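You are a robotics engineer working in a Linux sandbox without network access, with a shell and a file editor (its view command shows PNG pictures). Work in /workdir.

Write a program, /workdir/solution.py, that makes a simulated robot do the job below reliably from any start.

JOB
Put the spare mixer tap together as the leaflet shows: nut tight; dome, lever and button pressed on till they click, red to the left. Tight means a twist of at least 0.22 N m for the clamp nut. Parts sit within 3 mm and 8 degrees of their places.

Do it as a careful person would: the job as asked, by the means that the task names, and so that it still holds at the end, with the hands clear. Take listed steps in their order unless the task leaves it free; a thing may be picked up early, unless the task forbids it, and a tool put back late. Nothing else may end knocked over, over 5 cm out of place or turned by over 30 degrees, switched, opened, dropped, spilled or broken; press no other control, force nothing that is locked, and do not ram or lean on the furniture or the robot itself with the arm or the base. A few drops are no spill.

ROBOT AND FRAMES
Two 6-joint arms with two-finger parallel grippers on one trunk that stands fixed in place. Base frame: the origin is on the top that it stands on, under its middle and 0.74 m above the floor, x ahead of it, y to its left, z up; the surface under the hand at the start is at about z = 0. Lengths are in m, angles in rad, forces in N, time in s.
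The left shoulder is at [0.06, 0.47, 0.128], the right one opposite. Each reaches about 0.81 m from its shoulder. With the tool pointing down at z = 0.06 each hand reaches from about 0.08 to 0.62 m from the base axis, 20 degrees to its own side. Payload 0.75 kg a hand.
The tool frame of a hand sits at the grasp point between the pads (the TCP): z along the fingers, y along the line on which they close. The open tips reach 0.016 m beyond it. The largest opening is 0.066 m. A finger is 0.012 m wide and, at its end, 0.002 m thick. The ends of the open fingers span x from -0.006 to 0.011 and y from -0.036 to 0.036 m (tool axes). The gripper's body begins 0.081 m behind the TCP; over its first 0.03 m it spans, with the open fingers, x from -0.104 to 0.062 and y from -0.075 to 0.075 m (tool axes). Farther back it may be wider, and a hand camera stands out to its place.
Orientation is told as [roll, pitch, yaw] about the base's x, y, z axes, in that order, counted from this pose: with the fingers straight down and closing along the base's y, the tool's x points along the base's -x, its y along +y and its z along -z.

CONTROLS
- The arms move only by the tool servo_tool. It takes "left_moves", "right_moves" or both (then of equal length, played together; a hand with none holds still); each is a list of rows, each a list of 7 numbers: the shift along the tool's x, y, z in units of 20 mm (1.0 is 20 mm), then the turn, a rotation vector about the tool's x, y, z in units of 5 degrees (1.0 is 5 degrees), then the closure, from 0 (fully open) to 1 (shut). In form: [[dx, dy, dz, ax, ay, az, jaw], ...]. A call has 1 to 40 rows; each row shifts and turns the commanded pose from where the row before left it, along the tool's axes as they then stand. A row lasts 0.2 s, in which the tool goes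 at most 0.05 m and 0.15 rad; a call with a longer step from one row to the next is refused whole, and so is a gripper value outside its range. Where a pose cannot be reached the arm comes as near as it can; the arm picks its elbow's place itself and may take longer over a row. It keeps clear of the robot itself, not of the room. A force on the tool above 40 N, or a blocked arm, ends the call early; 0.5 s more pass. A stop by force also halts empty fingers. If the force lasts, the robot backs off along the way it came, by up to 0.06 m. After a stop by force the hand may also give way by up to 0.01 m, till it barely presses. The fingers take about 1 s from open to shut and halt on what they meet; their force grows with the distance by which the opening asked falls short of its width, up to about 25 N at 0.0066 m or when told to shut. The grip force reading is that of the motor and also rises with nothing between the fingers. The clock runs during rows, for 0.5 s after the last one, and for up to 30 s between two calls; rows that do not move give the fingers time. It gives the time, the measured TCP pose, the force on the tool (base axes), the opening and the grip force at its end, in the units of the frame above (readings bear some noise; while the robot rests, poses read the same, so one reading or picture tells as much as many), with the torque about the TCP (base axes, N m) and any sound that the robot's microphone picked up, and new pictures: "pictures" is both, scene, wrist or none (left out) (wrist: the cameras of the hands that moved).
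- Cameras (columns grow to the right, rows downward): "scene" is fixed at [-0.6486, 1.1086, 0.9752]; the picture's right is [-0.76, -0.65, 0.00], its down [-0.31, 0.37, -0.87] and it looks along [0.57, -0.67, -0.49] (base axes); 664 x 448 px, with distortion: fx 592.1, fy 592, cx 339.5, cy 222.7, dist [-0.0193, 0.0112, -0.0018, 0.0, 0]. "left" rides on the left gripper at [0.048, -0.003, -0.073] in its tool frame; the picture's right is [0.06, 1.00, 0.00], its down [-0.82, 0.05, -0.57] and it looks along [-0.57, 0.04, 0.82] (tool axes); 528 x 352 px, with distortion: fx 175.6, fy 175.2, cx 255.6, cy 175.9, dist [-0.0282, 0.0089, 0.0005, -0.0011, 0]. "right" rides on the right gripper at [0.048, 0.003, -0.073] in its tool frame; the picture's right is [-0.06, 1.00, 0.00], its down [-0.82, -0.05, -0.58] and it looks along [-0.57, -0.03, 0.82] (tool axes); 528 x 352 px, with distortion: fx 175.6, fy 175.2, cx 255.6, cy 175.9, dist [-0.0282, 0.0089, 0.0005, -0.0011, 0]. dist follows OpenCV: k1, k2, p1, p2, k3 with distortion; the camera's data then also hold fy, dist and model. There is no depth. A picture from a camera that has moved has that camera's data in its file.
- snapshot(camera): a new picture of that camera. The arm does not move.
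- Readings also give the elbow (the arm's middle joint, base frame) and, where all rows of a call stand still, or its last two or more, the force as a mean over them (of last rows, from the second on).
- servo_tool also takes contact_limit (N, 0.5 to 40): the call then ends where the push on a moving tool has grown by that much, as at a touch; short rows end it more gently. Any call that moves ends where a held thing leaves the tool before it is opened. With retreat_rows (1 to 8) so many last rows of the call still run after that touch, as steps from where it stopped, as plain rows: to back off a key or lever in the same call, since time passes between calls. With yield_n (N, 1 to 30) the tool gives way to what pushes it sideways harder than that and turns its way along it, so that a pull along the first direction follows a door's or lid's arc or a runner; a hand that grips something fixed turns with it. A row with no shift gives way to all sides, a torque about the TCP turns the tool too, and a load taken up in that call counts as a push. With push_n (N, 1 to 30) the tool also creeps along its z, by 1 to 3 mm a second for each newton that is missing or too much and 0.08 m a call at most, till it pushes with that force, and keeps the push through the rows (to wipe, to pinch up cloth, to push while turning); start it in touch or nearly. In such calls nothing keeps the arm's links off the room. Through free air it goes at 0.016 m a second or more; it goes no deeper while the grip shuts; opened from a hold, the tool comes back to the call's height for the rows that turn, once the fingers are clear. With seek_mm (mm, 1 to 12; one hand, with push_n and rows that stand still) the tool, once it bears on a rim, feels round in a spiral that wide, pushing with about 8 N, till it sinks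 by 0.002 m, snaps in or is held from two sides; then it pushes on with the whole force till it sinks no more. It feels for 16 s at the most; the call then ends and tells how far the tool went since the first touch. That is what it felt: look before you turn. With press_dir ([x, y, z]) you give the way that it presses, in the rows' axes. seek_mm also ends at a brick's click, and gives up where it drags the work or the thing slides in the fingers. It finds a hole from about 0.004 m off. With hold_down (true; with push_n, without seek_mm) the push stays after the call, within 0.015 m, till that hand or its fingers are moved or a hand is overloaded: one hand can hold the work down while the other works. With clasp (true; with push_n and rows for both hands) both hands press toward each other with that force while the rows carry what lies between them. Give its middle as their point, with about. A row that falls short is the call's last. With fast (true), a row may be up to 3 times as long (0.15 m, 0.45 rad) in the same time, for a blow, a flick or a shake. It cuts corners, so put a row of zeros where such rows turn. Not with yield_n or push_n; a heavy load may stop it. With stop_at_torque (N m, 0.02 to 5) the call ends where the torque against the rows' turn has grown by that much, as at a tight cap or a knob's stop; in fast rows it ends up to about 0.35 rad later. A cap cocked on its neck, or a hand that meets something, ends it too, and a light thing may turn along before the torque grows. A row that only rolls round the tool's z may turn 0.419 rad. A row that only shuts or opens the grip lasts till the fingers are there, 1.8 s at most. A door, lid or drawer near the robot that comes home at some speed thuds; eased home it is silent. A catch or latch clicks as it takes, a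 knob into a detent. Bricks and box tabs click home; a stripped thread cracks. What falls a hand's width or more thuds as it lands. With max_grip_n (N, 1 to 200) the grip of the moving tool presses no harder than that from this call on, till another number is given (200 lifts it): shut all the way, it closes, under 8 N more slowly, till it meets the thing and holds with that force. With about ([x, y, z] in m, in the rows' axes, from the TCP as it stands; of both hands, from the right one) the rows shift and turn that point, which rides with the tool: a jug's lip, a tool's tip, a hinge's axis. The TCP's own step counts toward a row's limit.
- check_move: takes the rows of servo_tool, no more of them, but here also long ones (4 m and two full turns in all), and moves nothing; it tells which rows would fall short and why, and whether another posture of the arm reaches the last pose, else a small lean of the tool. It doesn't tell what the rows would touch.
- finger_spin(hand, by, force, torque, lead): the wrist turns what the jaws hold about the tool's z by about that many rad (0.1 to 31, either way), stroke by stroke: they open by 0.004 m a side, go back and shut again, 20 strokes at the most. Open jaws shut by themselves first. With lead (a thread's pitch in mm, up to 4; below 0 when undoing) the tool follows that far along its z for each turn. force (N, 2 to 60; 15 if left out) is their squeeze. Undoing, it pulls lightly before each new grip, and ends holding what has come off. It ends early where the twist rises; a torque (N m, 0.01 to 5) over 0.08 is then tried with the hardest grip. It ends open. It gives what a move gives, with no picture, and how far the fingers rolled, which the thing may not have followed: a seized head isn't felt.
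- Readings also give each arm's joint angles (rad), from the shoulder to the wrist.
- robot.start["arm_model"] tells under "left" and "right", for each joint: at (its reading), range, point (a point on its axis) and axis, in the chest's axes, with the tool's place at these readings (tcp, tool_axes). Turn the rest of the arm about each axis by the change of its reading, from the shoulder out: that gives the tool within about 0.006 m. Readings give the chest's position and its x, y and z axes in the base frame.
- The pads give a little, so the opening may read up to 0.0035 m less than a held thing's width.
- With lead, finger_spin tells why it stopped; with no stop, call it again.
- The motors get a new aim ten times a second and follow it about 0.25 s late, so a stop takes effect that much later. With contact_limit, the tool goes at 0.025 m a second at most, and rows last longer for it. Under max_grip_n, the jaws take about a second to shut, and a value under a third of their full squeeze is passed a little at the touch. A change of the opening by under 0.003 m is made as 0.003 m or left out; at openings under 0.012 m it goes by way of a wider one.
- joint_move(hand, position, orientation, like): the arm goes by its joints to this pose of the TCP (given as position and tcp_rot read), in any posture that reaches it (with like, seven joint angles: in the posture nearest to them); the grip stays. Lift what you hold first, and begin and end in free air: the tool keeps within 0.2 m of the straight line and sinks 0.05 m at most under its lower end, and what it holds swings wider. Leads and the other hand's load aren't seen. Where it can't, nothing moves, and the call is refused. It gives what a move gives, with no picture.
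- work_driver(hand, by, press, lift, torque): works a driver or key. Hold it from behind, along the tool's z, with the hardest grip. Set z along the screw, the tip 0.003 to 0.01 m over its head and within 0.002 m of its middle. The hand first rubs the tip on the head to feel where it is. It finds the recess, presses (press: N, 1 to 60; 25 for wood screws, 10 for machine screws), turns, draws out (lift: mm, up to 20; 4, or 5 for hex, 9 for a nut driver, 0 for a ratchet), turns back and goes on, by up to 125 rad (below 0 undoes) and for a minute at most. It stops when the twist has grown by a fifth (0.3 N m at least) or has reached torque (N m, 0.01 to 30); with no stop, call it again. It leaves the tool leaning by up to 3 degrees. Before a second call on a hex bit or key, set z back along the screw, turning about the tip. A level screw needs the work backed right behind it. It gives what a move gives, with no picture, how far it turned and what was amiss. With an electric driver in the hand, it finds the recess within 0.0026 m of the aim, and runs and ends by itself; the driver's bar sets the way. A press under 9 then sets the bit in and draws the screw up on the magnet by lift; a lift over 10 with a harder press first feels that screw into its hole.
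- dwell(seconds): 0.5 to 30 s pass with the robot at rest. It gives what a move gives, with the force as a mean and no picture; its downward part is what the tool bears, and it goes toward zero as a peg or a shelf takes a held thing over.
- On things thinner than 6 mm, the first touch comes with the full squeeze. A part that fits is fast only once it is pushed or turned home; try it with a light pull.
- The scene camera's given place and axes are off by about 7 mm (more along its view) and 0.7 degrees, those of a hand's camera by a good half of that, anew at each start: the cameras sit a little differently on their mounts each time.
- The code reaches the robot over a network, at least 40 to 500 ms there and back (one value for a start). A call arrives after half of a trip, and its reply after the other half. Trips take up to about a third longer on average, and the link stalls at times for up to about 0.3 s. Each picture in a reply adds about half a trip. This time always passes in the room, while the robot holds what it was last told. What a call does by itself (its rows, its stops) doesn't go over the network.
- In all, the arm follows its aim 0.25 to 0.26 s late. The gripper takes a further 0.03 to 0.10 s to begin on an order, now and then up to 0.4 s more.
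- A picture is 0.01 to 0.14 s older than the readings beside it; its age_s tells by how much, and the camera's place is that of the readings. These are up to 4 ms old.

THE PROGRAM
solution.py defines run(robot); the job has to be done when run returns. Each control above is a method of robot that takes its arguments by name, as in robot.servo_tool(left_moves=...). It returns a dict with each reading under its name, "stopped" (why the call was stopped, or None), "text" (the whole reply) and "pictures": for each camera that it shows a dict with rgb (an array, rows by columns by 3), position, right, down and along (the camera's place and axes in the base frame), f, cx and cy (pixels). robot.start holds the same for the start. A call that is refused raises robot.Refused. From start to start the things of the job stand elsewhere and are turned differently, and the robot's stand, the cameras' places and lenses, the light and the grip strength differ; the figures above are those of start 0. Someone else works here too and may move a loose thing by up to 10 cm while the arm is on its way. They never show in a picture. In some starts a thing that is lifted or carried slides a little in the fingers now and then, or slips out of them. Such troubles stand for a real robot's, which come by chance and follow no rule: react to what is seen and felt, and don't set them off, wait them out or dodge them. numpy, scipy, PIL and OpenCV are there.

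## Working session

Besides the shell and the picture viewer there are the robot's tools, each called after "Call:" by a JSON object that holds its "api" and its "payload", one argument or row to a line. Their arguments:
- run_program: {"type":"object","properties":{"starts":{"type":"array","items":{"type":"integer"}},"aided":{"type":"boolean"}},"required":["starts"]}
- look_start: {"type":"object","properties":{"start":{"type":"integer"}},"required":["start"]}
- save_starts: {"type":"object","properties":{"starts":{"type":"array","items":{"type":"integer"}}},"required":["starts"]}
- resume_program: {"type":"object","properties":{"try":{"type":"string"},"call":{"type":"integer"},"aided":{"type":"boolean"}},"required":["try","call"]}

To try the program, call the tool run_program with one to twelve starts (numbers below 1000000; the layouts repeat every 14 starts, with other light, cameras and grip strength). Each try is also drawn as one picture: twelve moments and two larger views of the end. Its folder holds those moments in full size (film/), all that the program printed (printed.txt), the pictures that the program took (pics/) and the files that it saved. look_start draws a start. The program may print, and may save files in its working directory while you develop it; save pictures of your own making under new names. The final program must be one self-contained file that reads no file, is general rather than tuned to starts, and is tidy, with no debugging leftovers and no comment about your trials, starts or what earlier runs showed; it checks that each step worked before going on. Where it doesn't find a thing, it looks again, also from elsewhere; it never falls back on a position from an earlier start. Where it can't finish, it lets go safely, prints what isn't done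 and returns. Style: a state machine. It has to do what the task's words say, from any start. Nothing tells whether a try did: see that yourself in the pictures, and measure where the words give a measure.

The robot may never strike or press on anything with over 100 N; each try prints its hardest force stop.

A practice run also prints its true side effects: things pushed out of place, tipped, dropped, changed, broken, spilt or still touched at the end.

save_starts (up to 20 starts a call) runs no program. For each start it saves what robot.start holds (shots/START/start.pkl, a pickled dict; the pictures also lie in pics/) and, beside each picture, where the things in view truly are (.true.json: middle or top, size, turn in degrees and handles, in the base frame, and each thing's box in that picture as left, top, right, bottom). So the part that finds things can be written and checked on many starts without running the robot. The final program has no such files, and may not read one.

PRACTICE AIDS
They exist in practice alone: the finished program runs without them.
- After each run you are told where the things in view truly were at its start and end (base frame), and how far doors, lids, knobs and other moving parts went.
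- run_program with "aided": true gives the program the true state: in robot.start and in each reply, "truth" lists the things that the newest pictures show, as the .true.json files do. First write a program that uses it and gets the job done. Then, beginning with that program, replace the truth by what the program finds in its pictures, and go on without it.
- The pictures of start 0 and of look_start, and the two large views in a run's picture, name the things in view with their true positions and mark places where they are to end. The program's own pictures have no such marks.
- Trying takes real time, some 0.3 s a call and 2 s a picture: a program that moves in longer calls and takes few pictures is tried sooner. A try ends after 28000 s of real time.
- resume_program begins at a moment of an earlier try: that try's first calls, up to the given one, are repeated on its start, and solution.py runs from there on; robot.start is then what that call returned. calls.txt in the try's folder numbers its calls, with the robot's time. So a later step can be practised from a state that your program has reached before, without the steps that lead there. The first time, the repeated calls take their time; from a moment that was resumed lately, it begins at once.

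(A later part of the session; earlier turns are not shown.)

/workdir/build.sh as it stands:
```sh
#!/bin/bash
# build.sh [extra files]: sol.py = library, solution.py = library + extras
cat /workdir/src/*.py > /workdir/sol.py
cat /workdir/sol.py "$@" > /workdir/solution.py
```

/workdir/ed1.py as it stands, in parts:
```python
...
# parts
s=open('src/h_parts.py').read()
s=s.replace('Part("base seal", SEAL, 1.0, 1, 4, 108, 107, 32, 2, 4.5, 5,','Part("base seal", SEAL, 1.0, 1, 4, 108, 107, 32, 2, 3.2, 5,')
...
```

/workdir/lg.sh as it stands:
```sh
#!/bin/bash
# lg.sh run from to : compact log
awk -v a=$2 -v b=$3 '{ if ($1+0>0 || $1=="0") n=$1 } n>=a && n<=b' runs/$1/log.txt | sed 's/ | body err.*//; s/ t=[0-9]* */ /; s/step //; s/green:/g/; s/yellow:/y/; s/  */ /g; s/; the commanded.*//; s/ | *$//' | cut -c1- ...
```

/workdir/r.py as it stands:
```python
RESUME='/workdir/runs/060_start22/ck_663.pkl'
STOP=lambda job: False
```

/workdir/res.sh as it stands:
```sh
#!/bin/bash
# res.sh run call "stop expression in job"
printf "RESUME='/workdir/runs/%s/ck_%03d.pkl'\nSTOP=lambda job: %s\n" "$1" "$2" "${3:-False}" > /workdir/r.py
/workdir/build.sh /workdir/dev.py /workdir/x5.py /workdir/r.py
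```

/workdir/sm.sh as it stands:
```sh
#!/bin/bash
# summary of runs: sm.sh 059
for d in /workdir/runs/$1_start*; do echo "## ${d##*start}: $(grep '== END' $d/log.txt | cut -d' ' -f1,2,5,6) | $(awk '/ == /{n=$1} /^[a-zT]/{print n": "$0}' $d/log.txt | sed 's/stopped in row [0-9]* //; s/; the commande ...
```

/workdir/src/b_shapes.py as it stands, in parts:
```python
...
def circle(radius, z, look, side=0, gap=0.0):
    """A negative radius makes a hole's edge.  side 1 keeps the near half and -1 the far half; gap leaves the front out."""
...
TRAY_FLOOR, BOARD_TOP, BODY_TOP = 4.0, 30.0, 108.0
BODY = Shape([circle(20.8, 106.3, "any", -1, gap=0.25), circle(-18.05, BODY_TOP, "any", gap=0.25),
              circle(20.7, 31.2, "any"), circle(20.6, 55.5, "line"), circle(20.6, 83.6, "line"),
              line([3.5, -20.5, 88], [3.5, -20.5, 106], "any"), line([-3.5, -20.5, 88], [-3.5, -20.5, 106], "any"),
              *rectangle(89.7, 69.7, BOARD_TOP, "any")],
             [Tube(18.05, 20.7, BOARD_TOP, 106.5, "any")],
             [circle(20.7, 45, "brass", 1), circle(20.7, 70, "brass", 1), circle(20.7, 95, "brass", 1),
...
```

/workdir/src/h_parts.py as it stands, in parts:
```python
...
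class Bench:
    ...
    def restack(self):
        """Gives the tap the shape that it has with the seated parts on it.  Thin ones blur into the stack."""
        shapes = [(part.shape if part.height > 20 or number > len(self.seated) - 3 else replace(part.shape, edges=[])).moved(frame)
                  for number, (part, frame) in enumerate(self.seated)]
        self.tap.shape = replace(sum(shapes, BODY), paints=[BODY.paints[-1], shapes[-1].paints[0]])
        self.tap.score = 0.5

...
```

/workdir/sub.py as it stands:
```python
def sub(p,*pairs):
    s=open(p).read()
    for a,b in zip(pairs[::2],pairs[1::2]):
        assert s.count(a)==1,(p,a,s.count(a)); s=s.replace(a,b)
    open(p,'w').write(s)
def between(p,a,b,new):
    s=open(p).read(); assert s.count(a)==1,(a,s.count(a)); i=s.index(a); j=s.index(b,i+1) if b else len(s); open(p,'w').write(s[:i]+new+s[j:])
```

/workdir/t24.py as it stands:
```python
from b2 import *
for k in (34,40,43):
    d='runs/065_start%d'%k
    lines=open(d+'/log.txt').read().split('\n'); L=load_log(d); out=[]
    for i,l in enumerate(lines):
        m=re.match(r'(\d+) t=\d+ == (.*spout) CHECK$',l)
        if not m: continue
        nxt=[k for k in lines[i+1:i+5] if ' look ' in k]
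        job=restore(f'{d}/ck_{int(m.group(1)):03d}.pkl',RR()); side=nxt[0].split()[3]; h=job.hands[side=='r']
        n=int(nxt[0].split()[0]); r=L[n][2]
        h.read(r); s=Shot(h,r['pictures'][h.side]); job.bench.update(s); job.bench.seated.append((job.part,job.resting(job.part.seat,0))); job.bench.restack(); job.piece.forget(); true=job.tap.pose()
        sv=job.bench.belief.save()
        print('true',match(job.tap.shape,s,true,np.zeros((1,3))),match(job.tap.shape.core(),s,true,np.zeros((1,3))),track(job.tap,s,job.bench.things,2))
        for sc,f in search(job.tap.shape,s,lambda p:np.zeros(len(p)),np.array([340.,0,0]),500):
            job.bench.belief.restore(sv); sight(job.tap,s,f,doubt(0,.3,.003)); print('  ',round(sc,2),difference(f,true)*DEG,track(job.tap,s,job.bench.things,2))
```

```bash
cd /workdir && cat > e1.py <<'EOF'
from sub import *
sub('src/h_parts.py',
'paints=[BODY.paints[-1], shapes[-1].paints[0]])','paints=[*BODY.paints[-2:], shapes[-1].paints[0], circle(48, BOARD_TOP, "wood")])')
EOF
python3 e1.py; ./build.sh dev.py x5.py; python3 t24.py; python3 t23.py
```

```text
true [0.78] [0.79] 0.7065637065637066
   0.8 [-0.13 -0.5   0.01  0.29  0.13  0.51] 0.7115384615384616
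   0.4 [ 11.87 -23.     0.01   0.27   0.17  18.56] 0.24632352941176472
true [0.73] [0.65] 0.6821428571428572
   0.75 [ 0.76 -0.88 -0.4   0.3  -0.01  0.72] 0.6619217081850534
true [0.81] [0.78] 0.6773049645390071
   0.84 [ 0.49 -0.44  0.14  0.25  0.15 -0.11] 0.6881720430107527
   0.37 [ 12.99 -21.94   0.14   0.24   0.17   8.48] 0.2426470588235294
34 seal: q0.19 c1.20 0/0 | plin: q0.15 c1.02 0/-0 | ring: q0.20 c1.10 1/0 | spou: q0.19 c0.80 0/0 | ring: q0.19 c0.67 1/-0 | cart: q0.15 c0.87 0/-0 | nut: q0.21 c0.95 0/-0 | dome: q0.20 c0.83 0/-0 | leve: q0.19 c0.83 0/0 | butt: q0.20 c0.87 1/-0
37 seal: q0.21 c1.10 0/-0 | plin: q0.15 c1.03 0/0 | ring: q0.19 c1.05 0/-0 | spou: q0.22 c0.83 0/-0 | ring: q0.22 c0.69 0/-0 | cart: q0.22 c0.83 0/-0 | nut: q0.27 c0.95 0/0 | dome: q0.21 c0.83 0/-0 | leve: q0.26 c0.86 1/1 | butt: q0.26 c0.92 0/-0
40 seal: q0.25 c1.09 0/0 | plin: q0.23 c0.96 0/-0 | ring: q0.23 c1.00 1/0 | spou: q0.30 c0.75 0/0 | ring: q0.23 c0.64 1/0 | cart: q0.24 c0.88 0/0 | nut: q0.27 c0.95 0/0 | dome: q0.26 c0.76 0/0 | leve: q0.31 c0.76 0/0 | butt: q0.29 c0.87 0/-0
43 seal: q0.21 c1.21 1/0 | plin: q0.16 c1.03 0/0 | ring: q0.18 c1.11 0/0 | spou: q0.20 c0.84 0/-0 | ring: q0.16 c0.75 0/0 | cart: q0.20 c0.88 0/-0 | nut: q0.28 c0.96 0/0 | dome: q0.23 c0.85 0/0 | leve: q0.15 c0.88 0/0 | butt: q0.25 c0.91 0/0
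```

```bash
cd /workdir && ls runs/065_start46/ck_* | tail -12 | tr '\n' ' '; ./res.sh 065_start42 605
```

```text
runs/065_start46/ck_723.pkl runs/065_start46/ck_725.pkl runs/065_start46/ck_749.pkl runs/065_start46/ck_751.pkl runs/065_start46/ck_753.pkl runs/065_start46/ck_781.pkl runs/065_start46/ck_783.pkl runs/065_start46/ck_785.pkl runs/065_start46/ck_814.pkl runs/065_start46/ck_816.pkl runs/065_start46/ck_818.pkl runs/065_start46/ck_850.pkl 
```

Call:
{"api": "resume_program", "payload": {
  "try": "065_start42",
  "call": 605,
  "aided": true
}}

```text
start 42: the program ran to its end; ended at 1254 s after 124 calls; force stops 1, the hardest at 40 N; side effects: none; picture: runs/066_start42/film.png
truly, at the start (base frame, m): tap body middle [0.352, -0.004, 0.054], turned -153.0 degrees; base seal middle [0.241, 0.176, 0.014], turned -89.0 degrees; chrome plinth middle [0.249, -0.229, 0.009], turned -91.0 degrees; bearing ring middle [0.329, 0.177, 0.015], turned -89.0 degrees; swivel spout middle [0.359, 0.266, 0.033], turned -89.0 degrees; bearing ring middle [0.417, 0.179, 0.015], turned -89.0 degrees; tap cartridge middle [0.422, -0.319, 0.036], turned -91.0 degrees; clamp nut middle [0.337, -0.23, 0.012], turned -91.0 degrees; chrome dome middle [0.425, -0.232, 0.015], turned -91.0 degrees; tap lever middle [0.288, -0.318, 0.018], turned -91.0 degrees; index button middle [0.2, 0.373, 0.006], turned -87.0 degrees; yellow tray middle [0.336, -0.274, 0.006], turned -91.0 degrees; green tray middle [0.328, 0.221, 0.013], turned -89.0 degrees; tap leaflet middle [0.607, 0.015, 0.133], turned -90.0 degrees
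truly, at the end (base frame, m): tap body middle [0.349, -0.006, 0.054], turned -155.0 degrees; chrome plinth middle [0.349, -0.006, 0.041], turned -94.0 degrees; swivel spout middle [0.322, 0.051, 0.079], turned -155.0 degrees; chrome dome middle [0.349, -0.006, 0.111], turned -63.0 degrees; tap lever middle [0.336, 0.025, 0.137], turned -156.0 degrees; index button middle [0.349, -0.005, 0.151], turned -157.0 degrees; yellow tray middle [0.337, -0.274, 0.006], turned -91.0 degrees; green tray middle [0.328, 0.221, 0.013], turned -89.0 degrees; yellow tea towel middle [0.288, -0.587, 0.028], its own corners [[0.285, -0.63, 0.001], [0.256, -0.708, 0.001], [0.338, -0.592, 0.001], [0.334, -0.452, 0.001]], 19% lying open
```

```bash
cd /workdir && ./lg.sh 066_start42 605 800 130 | grep -v "check: body" | cut -c1-120 | head -130
```

```text
605 == index button FIND
608 look l g0.98 body:0.66 |
608 search [(0.51, 627, 113, -158), (0.39, 565, 166, -155)]
610 look l g1.0 body:0.62 |
610 search [(1.3, 192, 371, -83), (0.41, 662, 112, -133)]
610 == index button PICK
654 button_turn -1
654 look l g1.0 button:0.7 | button err [-7.5 0.1 -0.1] y1 true z0 tilt0
656 button_turn -0
656 look l g0.89 button:0.67 | button err [-7.5 0.2 -0.1] y1 true z0 tilt0
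658 button_turn -0
658 look l g0.94 button:0.78 | button err [-7.6 0.3 -0.2] y0 true z0 tilt0
659 z14.4 e[0.6 -0.2 0.1] lead -1.4 op 38.1 F[-1 -1] lean 10 roll -139 
660 z4.5 e[-1.6 -0.3 0.3] lead -1.1 op 38.1 F[-2 3] lean 10 roll -139 
661 z3.9 e[0.5 0.4 -0.3] lead -1.4 op 38.1 F[-2 -0] lean 10 roll -139 
662 button_turn 0
662 look l g0.79 button:0.74 | button err [-7.7 0.4 -0.2] y1 true z0 tilt0
663 grip (0, 200) -> 22.599999999999998
665 z44.6 e[0.4 1.0 -0.2] lead -2.8 op 22.6 F[2 -4] lean 10 roll -140 
666 button_turn -0
666 look l g0.93 button:0.78 | button err [-7.7 0.7 -0.7] y-0 true z45 tilt0
666 == index button CARRY
668 button_turn -2
668 look l y1.0 body:0.67 button:0.78 ON [ -1.6 1.9 181.4] y-178.5 t0.8 | button err [-4.6 2.1 0.8] y1 true z181 tilt1
668 == index button SET
670 button_turn -0
670 look l y1.0 body:0.72 button:0.79 ON [ -1.1 1. 163.7] y-176.0 t0.2 | button err [-4.5 1.7 1. ] y0 true z163 tilt0
671 z163.6 e[0.7 0.9 2.3] lead 0.2 op 22.6 F[17 6] lean 10 roll 3 
672 button_turn -0
672 look l y1.0 body:0.74 button:0.76 ON [ -1. 0.5 163.2] y-175.4 t0.3 | button err [-4.8 2.1 0.6] y1 true z163 tilt0
673 z156.6 e[0.3 0.5 -2.7] lead -2.5 op 22.6 F[0 -3] lean 9 roll 3 
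674 button_turn -0
674 look l y0.98 body:0.67 button:0.82 ON [ -0.6 0.3 156.4] y-175.4 t0.0 | button err [-4.3 2.2 0.8] y1 true z156 tilt0
675 z156.7 e[-0.3 -0.6 -0.7] lead -2.9 op 22.6 F[4 -1] lean 9 roll 3 
676 z157.5 e[0.6 -0.8 0.1] lead -2.8 op 22.6 F[21 6] lean 10 roll 3 
677 z157.2 e[0.5 -0.8 -0.2] lead -3.0 op 22.6 F[15 4] lean 10 roll 3 
678 z154.6 e[-0.1 -0.0 -2.8] lead -5.7 op 22.6 F[26 7] lean 9 roll 3 
679 z154.5 e[-0.4 0.5 2.2] lead -3.5 op 22.6 F[18 4] lean 10 roll 3 
680 z152.2 e[-0.5 -0.1 1.7] lead -1.8 op 22.6 F[5 0] lean 10 roll 3 
681 z147.9 e[-0.1 0.6 0.6] lead -1.2 op 22.6 F[9 1] lean 10 roll 3 
682 grip (37,) -> 37.400000000000006
685 button_turn 0
685 look l g0.97 y1.0 body:0.67 button:0.85 ON [ -0.1 0. 147.2] y-175.0 t0.0 | button err [-5.1 3. 0.5] y0 true z147 til
685 == index button FASTEN
687 button_turn 0
687 look l y1.0 body:0.68 button:0.76 ON [ -0.1 0.1 147.1] y-175.0 t0.0 | button err [-5. 2.6 0.4] y0 true z147 tilt0
689 button_turn 0
689 look l y1.0 body:0.66 button:0.85 ON [ -0. -0.2 147.7] y-175.1 t0.1 | button err [-5.1 2.7 1. ] y0 true z147 tilt0
690 z156.1 e[-0.4 -0.1 -2.7] lead -3.3 op 65.9 F[21 6] lean 10 roll -52 
691 z152.1 e[0.1 0.3 -0.7] lead -4.0 op 65.9 F[27 7] lean 10 roll -51 
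692 grip (0,) -> 22.2
693 z154.9 e[-0.2 -0.3 3.2] lead 0.6 op 22.6 F[11 4] lean 10 roll 52 
694 grip (66.0,) -> 65.8
698 button_turn 2
698 look l g0.97 y1.0 body:0.66 button:0.8 ON [ 0. 0.1 147.3] y-69.2 t0.0 | button err [-5.5 2.4 0.6] y1 true z147 tilt0
700 button_turn -1
700 look l y1.0 body:0.69 button:0.8 ON [ -0. 0.2 147.3] y-70.0 t0.0 | button err [-5.2 2.2 0.6] y0 true z147 tilt0
702 button_turn 0
702 look l y1.0 body:0.7 button:0.8 ON [ 0. 0.2 147.4] y-70.0 t0.0 | button err [-5.2 2. 0.7] y0 true z147 tilt0
703 z157.2 e[-0.2 0.3 -1.7] lead -1.7 op 65.8 F[6 0] lean 10 roll -32 
704 z151.8 e[-0.0 -0.5 -1.1] lead -2.9 op 65.8 F[-6 -6] lean 10 roll -32 
705 grip (0,) -> 22.599999999999998
706 z155.5 e[-0.4 -0.6 3.6] lead 1.2 op 22.6 F[-19 -9] lean 10 roll 37 
707 grip (66.0,) -> 65.8
711 button_turn -0
711 look l g0.97 y1.0 body:0.71 button:0.8 ON [ 0.2 0.1 147.4] y-0.8 t0.0 | button err [-5.6 2.3 0.6] y1 true z147 tilt0
713 button_turn 0
713 look l y1.0 body:0.68 button:0.78 ON [ 0.2 0.1 147.3] y-0.6 t0.0 | button err [-5.5 2.1 0.6] y1 true z147 tilt0
715 button_turn -1
715 look l y0.97 body:0.69 button:0.85 ON [ 0.2 0.2 147.3] y-1.2 t0.0 | button err [-5.3 2. 0.6] y0 true z147 tilt0
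716 z165.1 e[-0.3 0.6 0.5] lead -1.0 op 6.7 F[2 -1] lean 10 roll -0 
717 z159.6 e[-0.0 0.4 -1.0] lead -1.9 op 6.7 F[7 -0] lean 10 roll 0 
718 z159.3 e[-0.1 0.3 11.6] lead 9.8 op 6.7 F[1 4] lean 11 roll -0 
719 z159.1 e[0.1 0.4 3.9] lead 13.7 op 6.7 F[13 13] lean 11 roll 0 
720 z159.0 e[0.0 0.5 3.9] lead 17.7 op 6.7 F[-8 4] lean 11 roll -0 
721 z158.7 e[-0.0 0.4 3.7] lead 21.4 op 6.7 F[-19 2] lean 10 roll -0 
722 z158.5 e[0.1 0.5 3.8] lead 25.2 op 6.7 F[16 22] lean 10 roll 0 
 >> 118 servo_tool ['heard: snap']
723 z157.6 e[-0.2 0.7 3.1] lead 28.3 op 6.7 F[-10 8] lean 11 roll -0 
724 == index button CHECK
727 button_turn 0
727 look l g1.0 y1.0 body:0.7 button:0.84 ON [ 0.1 0. 146.4] y-1.2 t0.0 | button err [-5.5 2.2 0.6] y0 true z146 tilt0
727 == index button CLEAR
728 grip (66.0,) -> 65.9
729 == END waiting 0
```

```bash
cd /workdir && ./build.sh dev.py x5.py && cp solution.py bak/solution_067.py
```

```text
(no output)
```

Call:
{"api": "run_program", "payload": {
  "starts": [47,48,49,50,51,52,53,54,55,58,59,60],
  "aided": true
}}

```text
start 47: the program ran to its end; ended at 1226 s after 588 calls; force stops 1, the hardest at 40 N; side effects: none; picture: runs/067_start47/film.png
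truly, at the start (base frame, m): tap body middle [0.294, -0.041, 0.054], turned 3.0 degrees; base seal middle [0.256, 0.189, 0.014], turned -88.0 degrees; chrome plinth middle [0.253, -0.223, 0.009], turned -87.0 degrees; bearing ring middle [0.344, 0.192, 0.015], turned -88.0 degrees; swivel spout middle [0.373, 0.281, 0.033], turned -88.0 degrees; bearing ring middle [0.432, 0.195, 0.015], turned -88.0 degrees; tap cartridge middle [0.432, -0.301, 0.036], turned -87.0 degrees; clamp nut middle [0.341, -0.218, 0.012], turned -87.0 degrees; chrome dome middle [0.429, -0.213, 0.015], turned -87.0 degrees; tap lever middle [0.298, -0.309, 0.018], turned -87.0 degrees; index button middle [0.217, 0.272, 0.01], turned 145.0 degrees; green tray middle [0.343, 0.236, 0.013], turned -88.0 degrees; yellow tray middle [0.343, -0.262, 0.006], turned -87.0 degrees; tap leaflet middle [0.603, -0.001, 0.133], turned -90.0 degrees
truly, at the end (base frame, m): tap body middle [0.294, -0.041, 0.054], turned 3.0 degrees; base seal middle [0.294, -0.041, 0.034], turned -97.0 degrees; chrome plinth middle [0.294, -0.042, 0.041], turned -67.0 degrees; bearing ring middle [0.295, -0.041, 0.095], turned -108.0 degrees; swivel spout middle [0.297, -0.104, 0.079], turned 2.0 degrees; bearing ring middle [0.295, -0.041, 0.049], turned -122.0 degrees; clamp nut middle [0.294, -0.041, 0.105], turned -36.0 degrees; chrome dome middle [0.294, -0.041, 0.111], turned -55.0 degrees; tap lever middle [0.296, -0.074, 0.137], turned 4.0 degrees; index button middle [0.294, -0.041, 0.151], turned 2.0 degrees; yellow tray middle [0.343, -0.262, 0.006], turned -87.0 degrees; green tray middle [0.34, 0.236, 0.013], turned -88.0 degrees; yellow tea towel middle [0.288, -0.587, 0.028], its own corners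 [[0.285, -0.63, 0.001], [0.256, -0.708, 0.001], [0.338, -0.592, 0.001], [0.334, -0.452, 0.001]], 19% lying open

start 48: the program ran to its end; ended at 1263 s after 592 calls; force stops 1, the hardest at 40 N; side effects: none; picture: runs/067_start48/film.png
truly, at the start (base frame, m): tap body middle [0.284, -0.021, 0.054], turned 114.0 degrees; base seal middle [0.261, 0.187, 0.014], turned -88.0 degrees; chrome plinth middle [0.245, -0.236, 0.009], turned -88.0 degrees; bearing ring middle [0.349, 0.19, 0.015], turned -88.0 degrees; swivel spout middle [0.378, 0.279, 0.033], turned -88.0 degrees; bearing ring middle [0.437, 0.193, 0.015], turned -88.0 degrees; tap cartridge middle [0.423, -0.319, 0.036], turned -88.0 degrees; clamp nut middle [0.333, -0.234, 0.012], turned -88.0 degrees; chrome dome middle [0.421, -0.231, 0.015], turned -88.0 degrees; tap lever middle [0.289, -0.323, 0.018], turned -88.0 degrees; index button middle [0.276, 0.376, 0.006], turned -89.0 degrees; yellow tray middle [0.335, -0.277, 0.006], turned -88.0 degrees; green tray middle [0.348, 0.234, 0.013], turned -88.0 degrees; tap leaflet middle [0.61, -0.052, 0.133], turned -89.0 degrees; yellow tea towel middle [0.288, -0.587, 0.028], its own corners [[0.285, -0.63, 0.001], [0.256, -0.708, 0.001], [0.338, -0.592, 0.001], [0.334, -0.452, 0.001]], 19% lying open
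truly, at the end (base frame, m): tap body middle [0.284, -0.021, 0.054], turned 113.0 degrees; base seal middle [0.283, -0.021, 0.034], turned -95.0 degrees; chrome plinth middle [0.283, -0.021, 0.041], turned -71.0 degrees; bearing ring middle [0.283, -0.021, 0.049], turned -110.0 degrees; swivel spout middle [0.342, 0.003, 0.079], turned 113.0 degrees; bearing ring middle [0.283, -0.021, 0.094], turned -128.0 degrees; chrome dome middle [0.284, -0.021, 0.111], turned -49.0 degrees; tap lever middle [0.313, -0.007, 0.137], turned 116.0 degrees; index button middle [0.283, -0.021, 0.151], turned 113.0 degrees; yellow tray middle [0.335, -0.277, 0.006], turned -88.0 degrees; green tray middle [0.347, 0.234, 0.013], turned -88.0 degrees; yellow tea towel middle [0.288, -0.587, 0.028], its own corners [[0.285, -0.63, 0.001], [0.256, -0.708, 0.001], [0.338, -0.592, 0.001], [0.334, -0.452, 0.001]], 19% lying open

start 49: the program ran to its end; ended at 1588 s after 927 calls; force stops 3, the hardest at 40 N; side effects: none; picture: runs/067_start49/film.png
truly, at the start (base frame, m): tap body middle [0.318, -0.013, 0.054], turned -67.0 degrees; base seal middle [0.254, 0.185, 0.014], turned -94.0 degrees; chrome plinth middle [0.242, -0.21, 0.009], turned -90.0 degrees; bearing ring middle [0.342, 0.18, 0.015], turned -94.0 degrees; swivel spout middle [0.38, 0.266, 0.033], turned -94.0 degrees; bearing ring middle [0.43, 0.175, 0.015], turned -94.0 degrees; tap cartridge middle [0.417, -0.298, 0.036], turned -90.0 degrees; clamp nut middle [0.33, -0.21, 0.012], turned -90.0 degrees; chrome dome middle [0.418, -0.21, 0.015], turned -90.0 degrees; tap lever middle [0.283, -0.298, 0.018], turned -90.0 degrees; index button middle [0.24, 0.274, 0.01],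 turned -94.0 degrees; yellow tray middle [0.331, -0.254, 0.006], turned -90.0 degrees; green tray middle [0.345, 0.224, 0.013], turned -94.0 degrees; tap leaflet middle [0.61, 0.003, 0.133], turned -91.0 degrees
truly, at the end (base frame, m): tap body middle [0.319, -0.013, 0.054], turned -66.0 degrees; base seal middle [0.32, -0.013, 0.034], turned -89.0 degrees; chrome plinth middle [0.319, -0.013, 0.041], turned -91.0 degrees; bearing ring middle [0.32, -0.013, 0.095], turned -108.0 degrees; swivel spout middle [0.262, -0.038, 0.079], turned -66.0 degrees; bearing ring middle [0.319, -0.013, 0.049], turned -121.0 degrees; chrome dome middle [0.319, -0.013, 0.111], turned -58.0 degrees; tap lever middle [0.29, -0.026, 0.137], turned -64.0 degrees; index button middle [0.319, -0.012, 0.151], turned -64.0 degrees; yellow tray middle [0.334, -0.257, 0.006], turned -90.0 degrees; green tray middle [0.344, 0.224, 0.013], turned -94.0 degrees; yellow tea towel middle [0.288, -0.587, 0.028], its own corners [[0.285, -0.63, 0.001], [0.256, -0.708, 0.001], [0.338, -0.592, 0.001], [0.334, -0.453, 0.001]], 19% lying open

start 50: the program ran to its end; ended at 620 s after 314 calls; force stops 1, the hardest at 40 N; side effects: none; picture: runs/067_start50/film.png
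truly, at the start (base frame, m): tap body middle [0.328, -0.013, 0.054], turned 28.0 degrees; base seal middle [0.26, 0.174, 0.014], turned -89.0 degrees; chrome plinth middle [0.24, -0.239, 0.009], turned -83.0 degrees; bearing ring middle [0.348, 0.176, 0.015], turned -89.0 degrees; swivel spout middle [0.378, 0.265, 0.033], turned -89.0 degrees; bearing ring middle [0.436, 0.178, 0.015], turned -89.0 degrees; tap cartridge middle [0.424, -0.304, 0.036], turned -83.0 degrees; clamp nut middle [0.327, -0.227, 0.012], turned -83.0 degrees; chrome dome middle [0.414, -0.216, 0.015], turned -83.0 degrees; tap lever middle [0.291, -0.321, 0.018], turned -83.0 degrees; index button middle [0.238, 0.262, 0.01], turned -89.0 degrees; yellow tray middle [0.333, -0.271, 0.006], turned -83.0 degrees; green tray middle [0.347, 0.22, 0.013], turned -89.0 degrees; tap leaflet middle [0.606, -0.041, 0.133], turned -91.0 degrees; yellow tea towel middle [0.288, -0.587, 0.028], its own corners [[0.285, -0.63, 0.001], [0.256, -0.708, 0.001], [0.338, -0.592, 0.001], [0.334, -0.453, 0.001]], 19% lying open
truly, at the end (base frame, m): tap body middle [0.328, -0.013, 0.054], turned 28.0 degrees; base seal middle [0.327, -0.013, 0.034], turned -111.0 degrees; chrome plinth middle [0.328, -0.014, 0.041], turned -62.0 degrees; bearing ring middle [0.328, -0.014, 0.049], turned -104.0 degrees; swivel spout middle [0.269, -0.049, 0.072], turned -57.0 degrees; bearing ring middle [0.436, 0.178, 0.015], turned -89.0 degrees; tap cartridge middle [0.424, -0.304, 0.036], turned -83.0 degrees; clamp nut middle [0.327, -0.228, 0.012], turned -83.0 degrees; chrome dome middle [0.414, -0.216, 0.015], turned -83.0 degrees; tap lever middle [0.291, -0.321, 0.018], turned -83.0 degrees; index button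 middle [0.238, 0.262, 0.01], turned -89.0 degrees; yellow tray middle [0.333, -0.271, 0.006], turned -83.0 degrees; green tray middle [0.347, 0.22, 0.013], turned -89.0 degrees; yellow tea towel middle [0.288, -0.587, 0.028], its own corners [[0.285, -0.63, 0.001], [0.256, -0.708, 0.001], [0.338, -0.592, 0.001], [0.334, -0.453, 0.001]], 19% lying open

start 51: the program ran to its end; ended at 361 s after 207 calls; force stops 10, the hardest at 53 N; side effects: none; picture: runs/067_start51/film.png
truly, at the start (base frame, m): tap body middle [0.345, -0.017, 0.054], turned -28.0 degrees; base seal middle [0.232, 0.184, 0.014], turned -94.0 degrees; chrome plinth middle [0.24, -0.233, 0.009], turned -85.0 degrees; bearing ring middle [0.32, 0.178, 0.015], turned -94.0 degrees; swivel spout middle [0.359, 0.264, 0.033], turned -94.0 degrees; bearing ring middle [0.408, 0.172, 0.015], turned -94.0 degrees; tap cartridge middle [0.421, -0.306, 0.036], turned -85.0 degrees; clamp nut middle [0.328, -0.226, 0.012], turned -85.0 degrees; chrome dome middle [0.415, -0.219, 0.015], turned -85.0 degrees; tap lever middle [0.287, -0.318, 0.018], turned -85.0 degrees; index button middle [0.259, 0.38, 0.006], turned 65.0 degrees; green tray middle [0.323, 0.222, 0.013], turned -94.0 degrees; yellow tray middle [0.331, -0.27, 0.006], turned -85.0 degrees; tap leaflet middle [0.607, -0.028, 0.133], turned -92.0 degrees
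truly, at the end (base frame, m): tap body middle [0.345, -0.017, 0.054], turned -28.0 degrees; base seal middle [0.345, -0.017, 0.034], turned -93.0 degrees; chrome plinth middle [0.247, -0.225, 0.009], turned -86.0 degrees; bearing ring middle [0.32, 0.178, 0.015], turned -94.0 degrees; swivel spout middle [0.359, 0.264, 0.033], turned -94.0 degrees; bearing ring middle [0.408, 0.172, 0.015], turned -94.0 degrees; tap cartridge middle [0.427, -0.3, 0.036], turned -86.0 degrees; clamp nut middle [0.335, -0.219, 0.012], turned -86.0 degrees; chrome dome middle [0.422, -0.212, 0.015], turned -86.0 degrees; tap lever middle [0.293, -0.31, 0.018], turned -86.0 degrees; index button middle [0.259, 0.38, 0.006], turned 65.0 degrees; yellow tray middle [0.338, -0.263, 0.006], turned -86.0 degrees; green tray middle [0.323, 0.222, 0.013], turned -94.0 degrees; yellow tea towel middle [0.288, -0.587, 0.028], its own corners [[0.285, -0.63, 0.001], [0.256, -0.708, 0.001], [0.338, -0.592, 0.001], [0.334, -0.453, 0.001]], 19% lying open

start 52: the program ran to its end; ended at 1138 s after 609 calls; force stops 0; side effects: none; picture: runs/067_start52/film.png
truly, at the start (base frame, m): tap body middle [0.331, -0.007, 0.054], turned 109.0 degrees; base seal middle [0.252, 0.191, 0.014], turned -90.0 degrees; chrome plinth middle [0.249, -0.229, 0.009], turned -84.0 degrees; bearing ring middle [0.34, 0.191, 0.015], turned -90.0 degrees; swivel spout middle [0.372, 0.279, 0.033], turned -90.0 degrees; bearing ring middle [0.428, 0.191, 0.015], turned -90.0 degrees; tap cartridge middle [0.432, -0.299, 0.036], turned -84.0 degrees; clamp nut middle [0.337, -0.22, 0.012], turned -84.0 degrees; chrome dome middle [0.424, -0.212, 0.015], turned -84.0 degrees;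 tap lever middle [0.298, -0.313, 0.018], turned -84.0 degrees; index button middle [0.217, 0.363, 0.006], turned -86.0 degrees; yellow tray middle [0.341, -0.264, 0.006], turned -84.0 degrees; green tray middle [0.34, 0.235, 0.013], turned -90.0 degrees; tap leaflet middle [0.615, -0.015, 0.133], turned -90.0 degrees
truly, at the end (base frame, m): tap body middle [0.329, -0.008, 0.054], turned 110.0 degrees; base seal middle [0.329, -0.008, 0.034], turned -88.0 degrees; chrome plinth middle [0.33, -0.008, 0.041], turned -68.0 degrees; bearing ring middle [0.329, -0.008, 0.095], turned -107.0 degrees; swivel spout middle [0.389, 0.013, 0.079], turned 109.0 degrees; bearing ring middle [0.33, -0.008, 0.049], turned -119.0 degrees; chrome dome middle [0.329, -0.008, 0.111], turned -54.0 degrees; tap lever middle [0.361, 0.003, 0.137], turned 109.0 degrees; index button middle [0.33, -0.008, 0.151], turned 111.0 degrees; yellow tray middle [0.341, -0.264, 0.006], turned -84.0 degrees; green tray middle [0.339, 0.235, 0.013], turned -90.0 degrees; yellow tea towel middle [0.288, -0.587, 0.028], its own corners [[0.285, -0.63, 0.001], [0.256, -0.708, 0.001], [0.338, -0.592, 0.001], [0.334, -0.453, 0.001]], 19% lying open

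start 53: the program ran to its end; ended at 1485 s after 702 calls; force stops 0; side effects: none; picture: runs/067_start53/film.png
truly, at the start (base frame, m): tap body middle [0.397, -0.018, 0.054], turned 70.0 degrees; base seal middle [0.262, 0.172, 0.014], turned -82.0 degrees; chrome plinth middle [0.251, -0.212, 0.009], turned -94.0 degrees; bearing ring middle [0.349, 0.184, 0.015], turned -82.0 degrees; swivel spout middle [0.369, 0.276, 0.033], turned -82.0 degrees; bearing ring middle [0.436, 0.196, 0.015], turned -82.0 degrees; tap cartridge middle [0.419, -0.311, 0.036], turned -94.0 degrees; clamp nut middle [0.338, -0.218, 0.012], turned -94.0 degrees; chrome dome middle [0.426, -0.223, 0.015], turned -94.0 degrees; tap lever middle [0.285, -0.303, 0.018], turned -94.0 degrees; index button middle [0.214, 0.25, 0.01], turned -9.0 degrees; yellow tray middle [0.336, -0.262, 0.006], turned -94.0 degrees; green tray middle [0.343, 0.228, 0.013], turned -82.0 degrees; tap leaflet middle [0.616, -0.016, 0.133], turned -90.0 degrees; yellow tea towel middle [0.288, -0.587, 0.028], its own corners [[0.285, -0.63, 0.001], [0.256, -0.708, 0.001], [0.338, -0.592, 0.001], [0.334, -0.453, 0.001]], 19% lying open
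truly, at the end (base frame, m): tap body middle [0.391, -0.02, 0.054], turned 73.0 degrees; base seal middle [0.39, -0.02, 0.034], turned -101.0 degrees; chrome plinth middle [0.391, -0.021, 0.041], turned -96.0 degrees; bearing ring middle [0.391, -0.02, 0.095], turned -85.0 degrees; swivel spout middle [0.451, -0.039, 0.079], turned 72.0 degrees; bearing ring middle [0.391, -0.02, 0.049], turned -102.0 degrees; chrome dome middle [0.391, -0.02, 0.111], turned -69.0 degrees; tap lever middle [0.422, -0.029, 0.137], turned 73.0 degrees; index button middle [0.391, -0.02, 0.151], turned 71.0 degrees; yellow tray middle [0.336, -0.262, 0.006], turned -94.0 degrees; green tray middle [0.342, 0.228, 0.013], turned -82.0 degrees; yellow tea towel middle [0.288, -0.587, 0.028], its own corners [[0.285, -0.63, 0.001], [0.256, -0.708, 0.001], [0.338, -0.592, 0.001], [0.334, -0.453, 0.001]], 19% lying open

start 54: the program ran to its end; ended at 1296 s after 632 calls; force stops 0; side effects: none; picture: runs/067_start54/film.png
truly, at the start (base frame, m): tap body middle [0.331, 0.006, 0.054], turned 74.0 degrees; base seal middle [0.252, 0.191, 0.014], turned -90.0 degrees; chrome plinth middle [0.257, -0.203, 0.009], turned -96.0 degrees; bearing ring middle [0.34, 0.191, 0.015], turned -90.0 degrees; swivel spout middle [0.372, 0.279, 0.033], turned -90.0 degrees; bearing ring middle [0.428, 0.191, 0.015], turned -90.0 degrees; tap cartridge middle [0.422, -0.307, 0.036], turned -96.0 degrees; clamp nut middle [0.345, -0.211, 0.012], turned -96.0 degrees; chrome dome middle [0.432, -0.22, 0.015], turned -96.0 degrees; tap lever middle [0.289, -0.294, 0.018], turned -96.0 degrees; index button middle [0.25, 0.309, 0.01], turned 174.0 degrees; green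 tray middle [0.34, 0.235, 0.013], turned -90.0 degrees; yellow tray middle [0.34, -0.255, 0.006], turned -96.0 degrees; tap leaflet middle [0.615, -0.015, 0.133], turned -90.0 degrees
truly, at the end (base frame, m): tap body middle [0.329, 0.005, 0.054], turned 74.0 degrees; base seal middle [0.329, 0.006, 0.034], turned -92.0 degrees; chrome plinth middle [0.329, 0.005, 0.041], turned -91.0 degrees; bearing ring middle [0.329, 0.006, 0.095], turned -105.0 degrees; swivel spout middle [0.389, -0.013, 0.079], turned 73.0 degrees; bearing ring middle [0.329, 0.005, 0.049], turned -106.0 degrees; chrome dome middle [0.329, 0.005, 0.111], turned -68.0 degrees; tap lever middle [0.36, -0.003, 0.137], turned 74.0 degrees; index button middle [0.329, 0.006, 0.151], turned 74.0 degrees; yellow tray middle [0.34, -0.255, 0.006], turned -96.0 degrees; green tray middle [0.34, 0.235, 0.013], turned -90.0 degrees; yellow tea towel middle [0.288, -0.587, 0.028], its own corners [[0.285, -0.63, 0.001], [0.256, -0.708, 0.001], [0.338, -0.592, 0.001], [0.334, -0.452, 0.001]], 19% lying open

start 55: the program ran to its end; ended at 1133 s after 597 calls; force stops 2, the hardest at 40 N; side effects: none; picture: runs/067_start55/film.png
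truly, at the start (base frame, m): tap body middle [0.368, -0.023, 0.054], turned 148.0 degrees; base seal middle [0.258, 0.187, 0.014], turned -91.0 degrees; chrome plinth middle [0.244, -0.215, 0.009], turned -87.0 degrees; bearing ring middle [0.346, 0.186, 0.015], turned -91.0 degrees; swivel spout middle [0.379, 0.273, 0.033], turned -91.0 degrees; bearing ring middle [0.434, 0.184, 0.015], turned -91.0 degrees; tap cartridge middle [0.424, -0.293, 0.036], turned -87.0 degrees; clamp nut middle [0.332, -0.21, 0.012], turned -87.0 degrees; chrome dome middle [0.42, -0.205, 0.015], turned -87.0 degrees; tap lever middle [0.29, -0.3, 0.018], turned -87.0 degrees; index button middle [0.285, 0.348, 0.006], turned -179.0 degrees; green tray middle [0.346, 0.23, 0.013], turned -91.0 degrees; yellow tray middle [0.335, -0.254, 0.006], turned -87.0 degrees; tap leaflet middle [0.602, -0.079, 0.133], turned -90.0 degrees
truly, at the end (base frame, m): tap body middle [0.368, -0.023, 0.054], turned 148.0 degrees; base seal middle [0.368, -0.022, 0.034], turned -89.0 degrees; chrome plinth middle [0.368, -0.023, 0.041], turned -92.0 degrees; bearing ring middle [0.368, -0.023, 0.049], turned -105.0 degrees; swivel spout middle [0.403, 0.029, 0.079], turned 146.0 degrees; bearing ring middle [0.368, -0.023, 0.094], turned -102.0 degrees; chrome dome middle [0.368, -0.023, 0.111], turned -61.0 degrees; tap lever middle [0.386, 0.005, 0.137], turned 147.0 degrees; index button middle [0.369, -0.022, 0.151], turned 149.0 degrees; yellow tray middle [0.335, -0.254, 0.006], turned -87.0 degrees; green tray middle [0.346, 0.23, 0.013], turned -91.0 degrees; yellow tea towel middle [0.288, -0.587, 0.028], its own corners [[0.285, -0.63, 0.001], [0.256, -0.708, 0.001], [0.338, -0.592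, 0.001], [0.334, -0.453, 0.001]], 19% lying open; tap leaflet middle [0.602, -0.079, 0.133], turned -90.0 degrees

start 58: the program ran to its end; ended at 1066 s after 590 calls; force stops 1, the hardest at 45 N; side effects: none; picture: runs/067_start58/film.png
truly, at the start (base frame, m): tap body middle [0.36, -0.014, 0.054], turned 50.0 degrees; base seal middle [0.252, 0.191, 0.014], turned -90.0 degrees; chrome plinth middle [0.243, -0.206, 0.009], turned -91.0 degrees; bearing ring middle [0.34, 0.191, 0.015], turned -90.0 degrees; swivel spout middle [0.372, 0.279, 0.033], turned -90.0 degrees; bearing ring middle [0.428, 0.191, 0.015], turned -90.0 degrees; tap cartridge middle [0.416, -0.296, 0.036], turned -91.0 degrees; clamp nut middle [0.331, -0.207, 0.012], turned -91.0 degrees; chrome dome middle [0.419, -0.208, 0.015], turned -91.0 degrees; tap lever middle [0.282, -0.294, 0.018], turned -91.0 degrees; index button middle [0.23, 0.359, 0.006], turned -160.0 degrees; yellow tray middle [0.33, -0.251, 0.006], turned -91.0 degrees; green tray middle [0.34, 0.235, 0.013], turned -90.0 degrees; tap leaflet middle [0.615, -0.015, 0.133], turned -90.0 degrees
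truly, at the end (base frame, m): tap body middle [0.358, -0.014, 0.054], turned 49.0 degrees; base seal middle [0.358, -0.014, 0.034], turned -111.0 degrees; chrome plinth middle [0.358, -0.015, 0.041], turned -94.0 degrees; bearing ring middle [0.358, -0.014, 0.094], turned -104.0 degrees; swivel spout middle [0.406, -0.056, 0.079], turned 49.0 degrees; bearing ring middle [0.359, -0.014, 0.049], turned -118.0 degrees; chrome dome middle [0.358, -0.014, 0.111], turned -60.0 degrees; tap lever middle [0.383, -0.035, 0.137], turned 49.0 degrees; index button middle [0.358, -0.014, 0.151], turned 46.0 degrees; yellow tray middle [0.33, -0.251, 0.006], turned -91.0 degrees; green tray middle [0.34, 0.235, 0.013], turned -90.0 degrees; yellow tea towel middle [0.288, -0.587, 0.028], its own corners [[0.285, -0.63, 0.001], [0.256, -0.708, 0.001], [0.338, -0.592, 0.001], [0.334, -0.452, 0.001]], 19% lying open

start 59: the program ran to its end; ended at 1095 s after 611 calls; force stops 2, the hardest at 45 N; side effects: none; picture: runs/067_start59/film.png
truly, at the start (base frame, m): tap body middle [0.282, 0.0, 0.054], turned -130.0 degrees; base seal middle [0.252, 0.191, 0.014], turned -90.0 degrees; chrome plinth middle [0.252, -0.221, 0.009], turned -90.0 degrees; bearing ring middle [0.34, 0.191, 0.015], turned -90.0 degrees; swivel spout middle [0.372, 0.279, 0.033], turned -90.0 degrees; bearing ring middle [0.428, 0.191, 0.015], turned -90.0 degrees; tap cartridge middle [0.427, -0.309, 0.036], turned -90.0 degrees; clamp nut middle [0.34, -0.221, 0.012], turned -90.0 degrees; chrome dome middle [0.428, -0.221, 0.015], turned -90.0 degrees; tap lever middle [0.292, -0.309, 0.018], turned -90.0 degrees; index button middle [0.271, 0.378, 0.006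], turned 40.0 degrees; yellow tray middle [0.34, -0.265, 0.006], turned -90.0 degrees; green tray middle [0.34, 0.235, 0.013], turned -90.0 degrees; tap leaflet middle [0.606, -0.002, 0.133], turned -87.0 degrees; yellow tea towel middle [0.288, -0.587, 0.028], its own corners [[0.285, -0.63, 0.001], [0.256, -0.708, 0.001], [0.338, -0.592, 0.001], [0.334, -0.453, 0.001]], 19% lying open
truly, at the end (base frame, m): tap body middle [0.282, -0.001, 0.054], turned -130.0 degrees; chrome plinth middle [0.281, -0.001, 0.041], turned -86.0 degrees; bearing ring middle [0.282, -0.001, 0.049], turned -111.0 degrees; swivel spout middle [0.234, 0.04, 0.079], turned -130.0 degrees; bearing ring middle [0.282, -0.001, 0.094], turned -126.0 degrees; chrome dome middle [0.282, -0.001, 0.111], turned -57.0 degrees; tap lever middle [0.257, 0.02, 0.137], turned -130.0 degrees; index button middle [0.282, -0.001, 0.151], turned -129.0 degrees; yellow tray middle [0.34, -0.265, 0.006], turned -90.0 degrees; green tray middle [0.339, 0.235, 0.013], turned -90.0 degrees; yellow tea towel middle [0.288, -0.587, 0.028], its own corners [[0.285, -0.63, 0.001], [0.256, -0.708, 0.001], [0.338, -0.592, 0.001], [0.334, -0.453, 0.001]], 19% lying open

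start 60: the program ran to its end; ended at 1124 s after 639 calls; force stops 2, the hardest at 40 N; side effects: none; picture: runs/067_start60/film.png
truly, at the start (base frame, m): tap body middle [0.314, -0.042, 0.054], turned -24.0 degrees; base seal middle [0.209, 0.193, 0.014], turned -89.0 degrees; chrome plinth middle [0.202, -0.221, 0.009], turned -90.0 degrees; bearing ring middle [0.297, 0.195, 0.015], turned -89.0 degrees; swivel spout middle [0.328, 0.283, 0.033], turned -89.0 degrees; bearing ring middle [0.385, 0.196, 0.015], turned -89.0 degrees; tap cartridge middle [0.377, -0.309, 0.036], turned -90.0 degrees; clamp nut middle [0.29, -0.221, 0.012], turned -90.0 degrees; chrome dome middle [0.378, -0.221, 0.015], turned -90.0 degrees; tap lever middle [0.242, -0.309, 0.018], turned -90.0 degrees; yellow tray middle [0.29, -0.265, 0.006], turned -90.0 degrees; tap leaflet middle [0.565, 0.019, 0.133], turned -90.0 degrees; green tray middle [0.296, 0.239, 0.013], turned -89.0 degrees; yellow tea towel middle [0.238, -0.587, 0.028], its own corners [[0.235, -0.63, 0.001], [0.206, -0.708, 0.001], [0.288, -0.592, 0.001], [0.284, -0.452, 0.001]], 19% lying open
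truly, at the end (base frame, m): tap body middle [0.314, -0.042, 0.054], turned -24.0 degrees; base seal middle [0.314, -0.042, 0.034], turned -111.0 degrees; chrome plinth middle [0.314, -0.042, 0.041], turned -91.0 degrees; bearing ring middle [0.315, -0.042, 0.094], turned -105.0 degrees; swivel spout middle [0.291, -0.1, 0.079], turned -22.0 degrees; bearing ring middle [0.315, -0.042, 0.049], turned -107.0 degrees; chrome dome middle [0.314, -0.042, 0.111], turned -77.0 degrees; tap lever middle [0.302, -0.072, 0.137], turned -23.0 degrees; index button middle [0.315, -0.042, 0.151], turned -20.0 degrees; yellow tray middle [0.29, -0.265, 0.006], turned -90.0 degrees; green tray middle [0.296, 0.239, 0.013], turned -89.0 degrees; yellow tea towel middle [0.238, -0.587, 0.028], its own corners [[0.235, -0.63, 0.001], [0.206, -0.708, 0.001], [0.288, -0.592, 0.001], [0.284, -0.452, 0.001]], 19% lying open
```

```bash
cd /workdir && ./sm.sh 067 12
```

```text
## 47: 588 t=1226 waiting 0 | 
## 48: 592 t=1263 waiting 0 | 469: lever, pick: the lever is not seen;
## 49: 927 t=1588 waiting 0 | 90: chrome plinth, carry: (right hand): the held thing left the tool;493: lever, set: it does not go onto the tap;561: lever, carry: the tap is out of reach with this grip;598: lever, set: it does not go onto the tap;670: lever, set: it does not go onto the tap;760: lever, carry: (right hand): the held thing left the tool;
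## 50: 314 t=620 waiting 7 | 183: swivel spout, set: (left hand): the held thing left the tool;196: swivel spout, find: the swivel spout is nowhere to be seen;255: swivel spout, find: the swivel spout is nowhere to be seen;
## 51: 207 t=361 waiting 9 | 83: chrome plinth, pick: the hand has met something;97: chrome plinth, pick: the hand has met something;111: chrome plinth, pick: the hand has met something;125: chrome plinth, pick: the hand has met something;139: chrome plinth, pick: the hand has met something;153: chrome plinth, pick: the hand has met something;167: chrome plinth, pick: the hand has met something;181: chrome plinth, pick: the hand has met something;195: chrome plinth, pick: the hand has met something;
## 52: 609 t=1138 waiting 0 | 482: lever, pick: (right hand): the held thing left the tool;
## 53: 702 t=1485 waiting 0 | 178: lower bearing ring, check: it is not down in its place;
## 54: 632 t=1296 waiting 0 | 356: clamp nut, pick: (right hand): the held thing left the tool;
## 55: 597 t=1133 waiting 0 | 
## 58: 590 t=1066 waiting 0 | 
## 59: 611 t=1095 waiting 0 | 
## 60: 639 t=1124 waiting 0 | 
```

```bash
cd /workdir && ./lg.sh 067_start51 66 112 170
```

```text
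66 z54.4 e[0.5 -0.7 -7.0] lead 16.3 op 46.0 F[12 12] lean 4 roll -0 
67 z52.5 e[0.3 -0.7 10.2] lead 26.5 op 46.0 F[10 18] lean 6 roll 0 
68 z37.8 e[-0.4 -0.9 -10.8] lead 15.7 op 46.0 F[-8 3] lean 5 roll 0 
69 z35.7 e[-0.2 -0.9 10.0] lead 25.7 op 46.0 F[-12 14] lean 5 roll 0 
70 z35.6 e[-0.1 -0.9 3.9] lead 29.6 op 46.0 F[-27 14] lean 5 roll 0 
71 z35.6 e[-0.0 -1.0 4.0] lead 33.6 op 46.0 F[-12 21] lean 5 roll 0 
72 z35.9 e[0.7 -1.0 4.3] lead 38.0 op 46.0 F[-21 22] lean 5 roll -1 
73 z35.9 e[0.7 -1.1 4.0] lead 42.0 op 46.0 F[-23 23] lean 5 roll -1 
 >> 74 servo_tool ['stopped in row 4 (left hand): the force on the tool passed its limit at 40 N (the readings are from after the stop)
74 z36.3 e[0.5 -0.8 4.4] lead 7.3 op 46.0 F[1 1] lean 5 roll -0 
75 == base seal CHECK
78 look l g1.0 y0.94 body:0.74 seal:1.0 ON [ 0. -0.1 33. ] y31.9 t0.0 | seal err [0.4 4.7 1.2] y98 true z32 tilt0
78 == chrome plinth FIND
81 look r y0.98 body:0.88 |
81 search [(0.79, 345, -17, 0), (0.57, 722, -247, 0), (0.55, 356, 73, 0)]
83 look r y0.93 body:0.82 |
83 search [(1.15, 241, -230, 0), (0.71, 342, -16, 0), (0.64, 327, -223, 0)]
83 == chrome plinth PICK
86 look r y0.86 body:0.91 plinth:0.91 | plinth err [-2.5 2.5 0.1] y85 true z4 tilt0
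88 look r y0.88 body:0.89 plinth:0.91 | plinth err [-2.5 2.3 0.1] y85 true z4 tilt0
90 look r y0.96 body:0.85 plinth:0.89 | plinth err [-2.6 2.2 0. ] y85 true z4 tilt0
91 z17.6 e[0.6 -1.0 0.0] lead -0.9 op 66.0 F[4 -0] lean 0 roll 6 
92 z15.6 e[1.2 -0.3 7.1] lead 6.4 op 66.0 F[-1 18] lean 1 roll 6 
 >> 93 servo_tool ['stopped in row 4 (right hand): the force on the tool passed its limit at 48 N (the readings are from after the stop)
93 z15.8 e[2.3 -0.3 7.3] lead -0.7 op 66.0 F[-0 6] lean 1 roll 6 
chrome plinth, pick: the hand has met something
93 == chrome plinth RECOVER
94 grip (80.0,) -> 66.0
95 == chrome plinth FIND
97 look r y0.94 body:0.84 |
97 search [(1.12, 238, -230, 0), (0.71, 340, -17, 0), (0.6, 714, -255, 0)]
97 == chrome plinth PICK
100 look r y0.89 body:0.91 plinth:0.89 | plinth err [-3.6 1.1 0.1] y85 true z4 tilt0
102 look r y0.94 body:0.91 plinth:0.88 | plinth err [-3.6 1.1 0.1] y85 true z4 tilt0
104 look r y0.97 body:0.82 plinth:0.94 | plinth err [-3.4 1.1 0.2] y85 true z4 tilt0
105 z17.4 e[1.2 0.4 -0.3] lead -1.9 op 66.0 F[2 -1] lean 0 roll 6 
106 z16.6 e[2.9 0.1 7.9] lead 6.3 op 65.5 F[0 22] lean 1 roll 6 
 >> 107 servo_tool ['stopped in row 3 (right hand): the force on the tool passed its limit at 50 N (the readings are from after the stop)
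107 z16.7 e[3.0 0.1 8.0] lead -0.7 op 65.8 F[-0 5] lean 1 roll 6 
chrome plinth, pick: the hand has met something
107 == chrome plinth RECOVER
108 grip (79.8,) -> 66.0
109 == chrome plinth FIND
111 look r y0.92 body:0.84 |
111 search [(1.16, 238, -230, 0), (0.69, 340, -18, 0), (0.61, 405, 177, 0)]
111 == chrome plinth PICK
```

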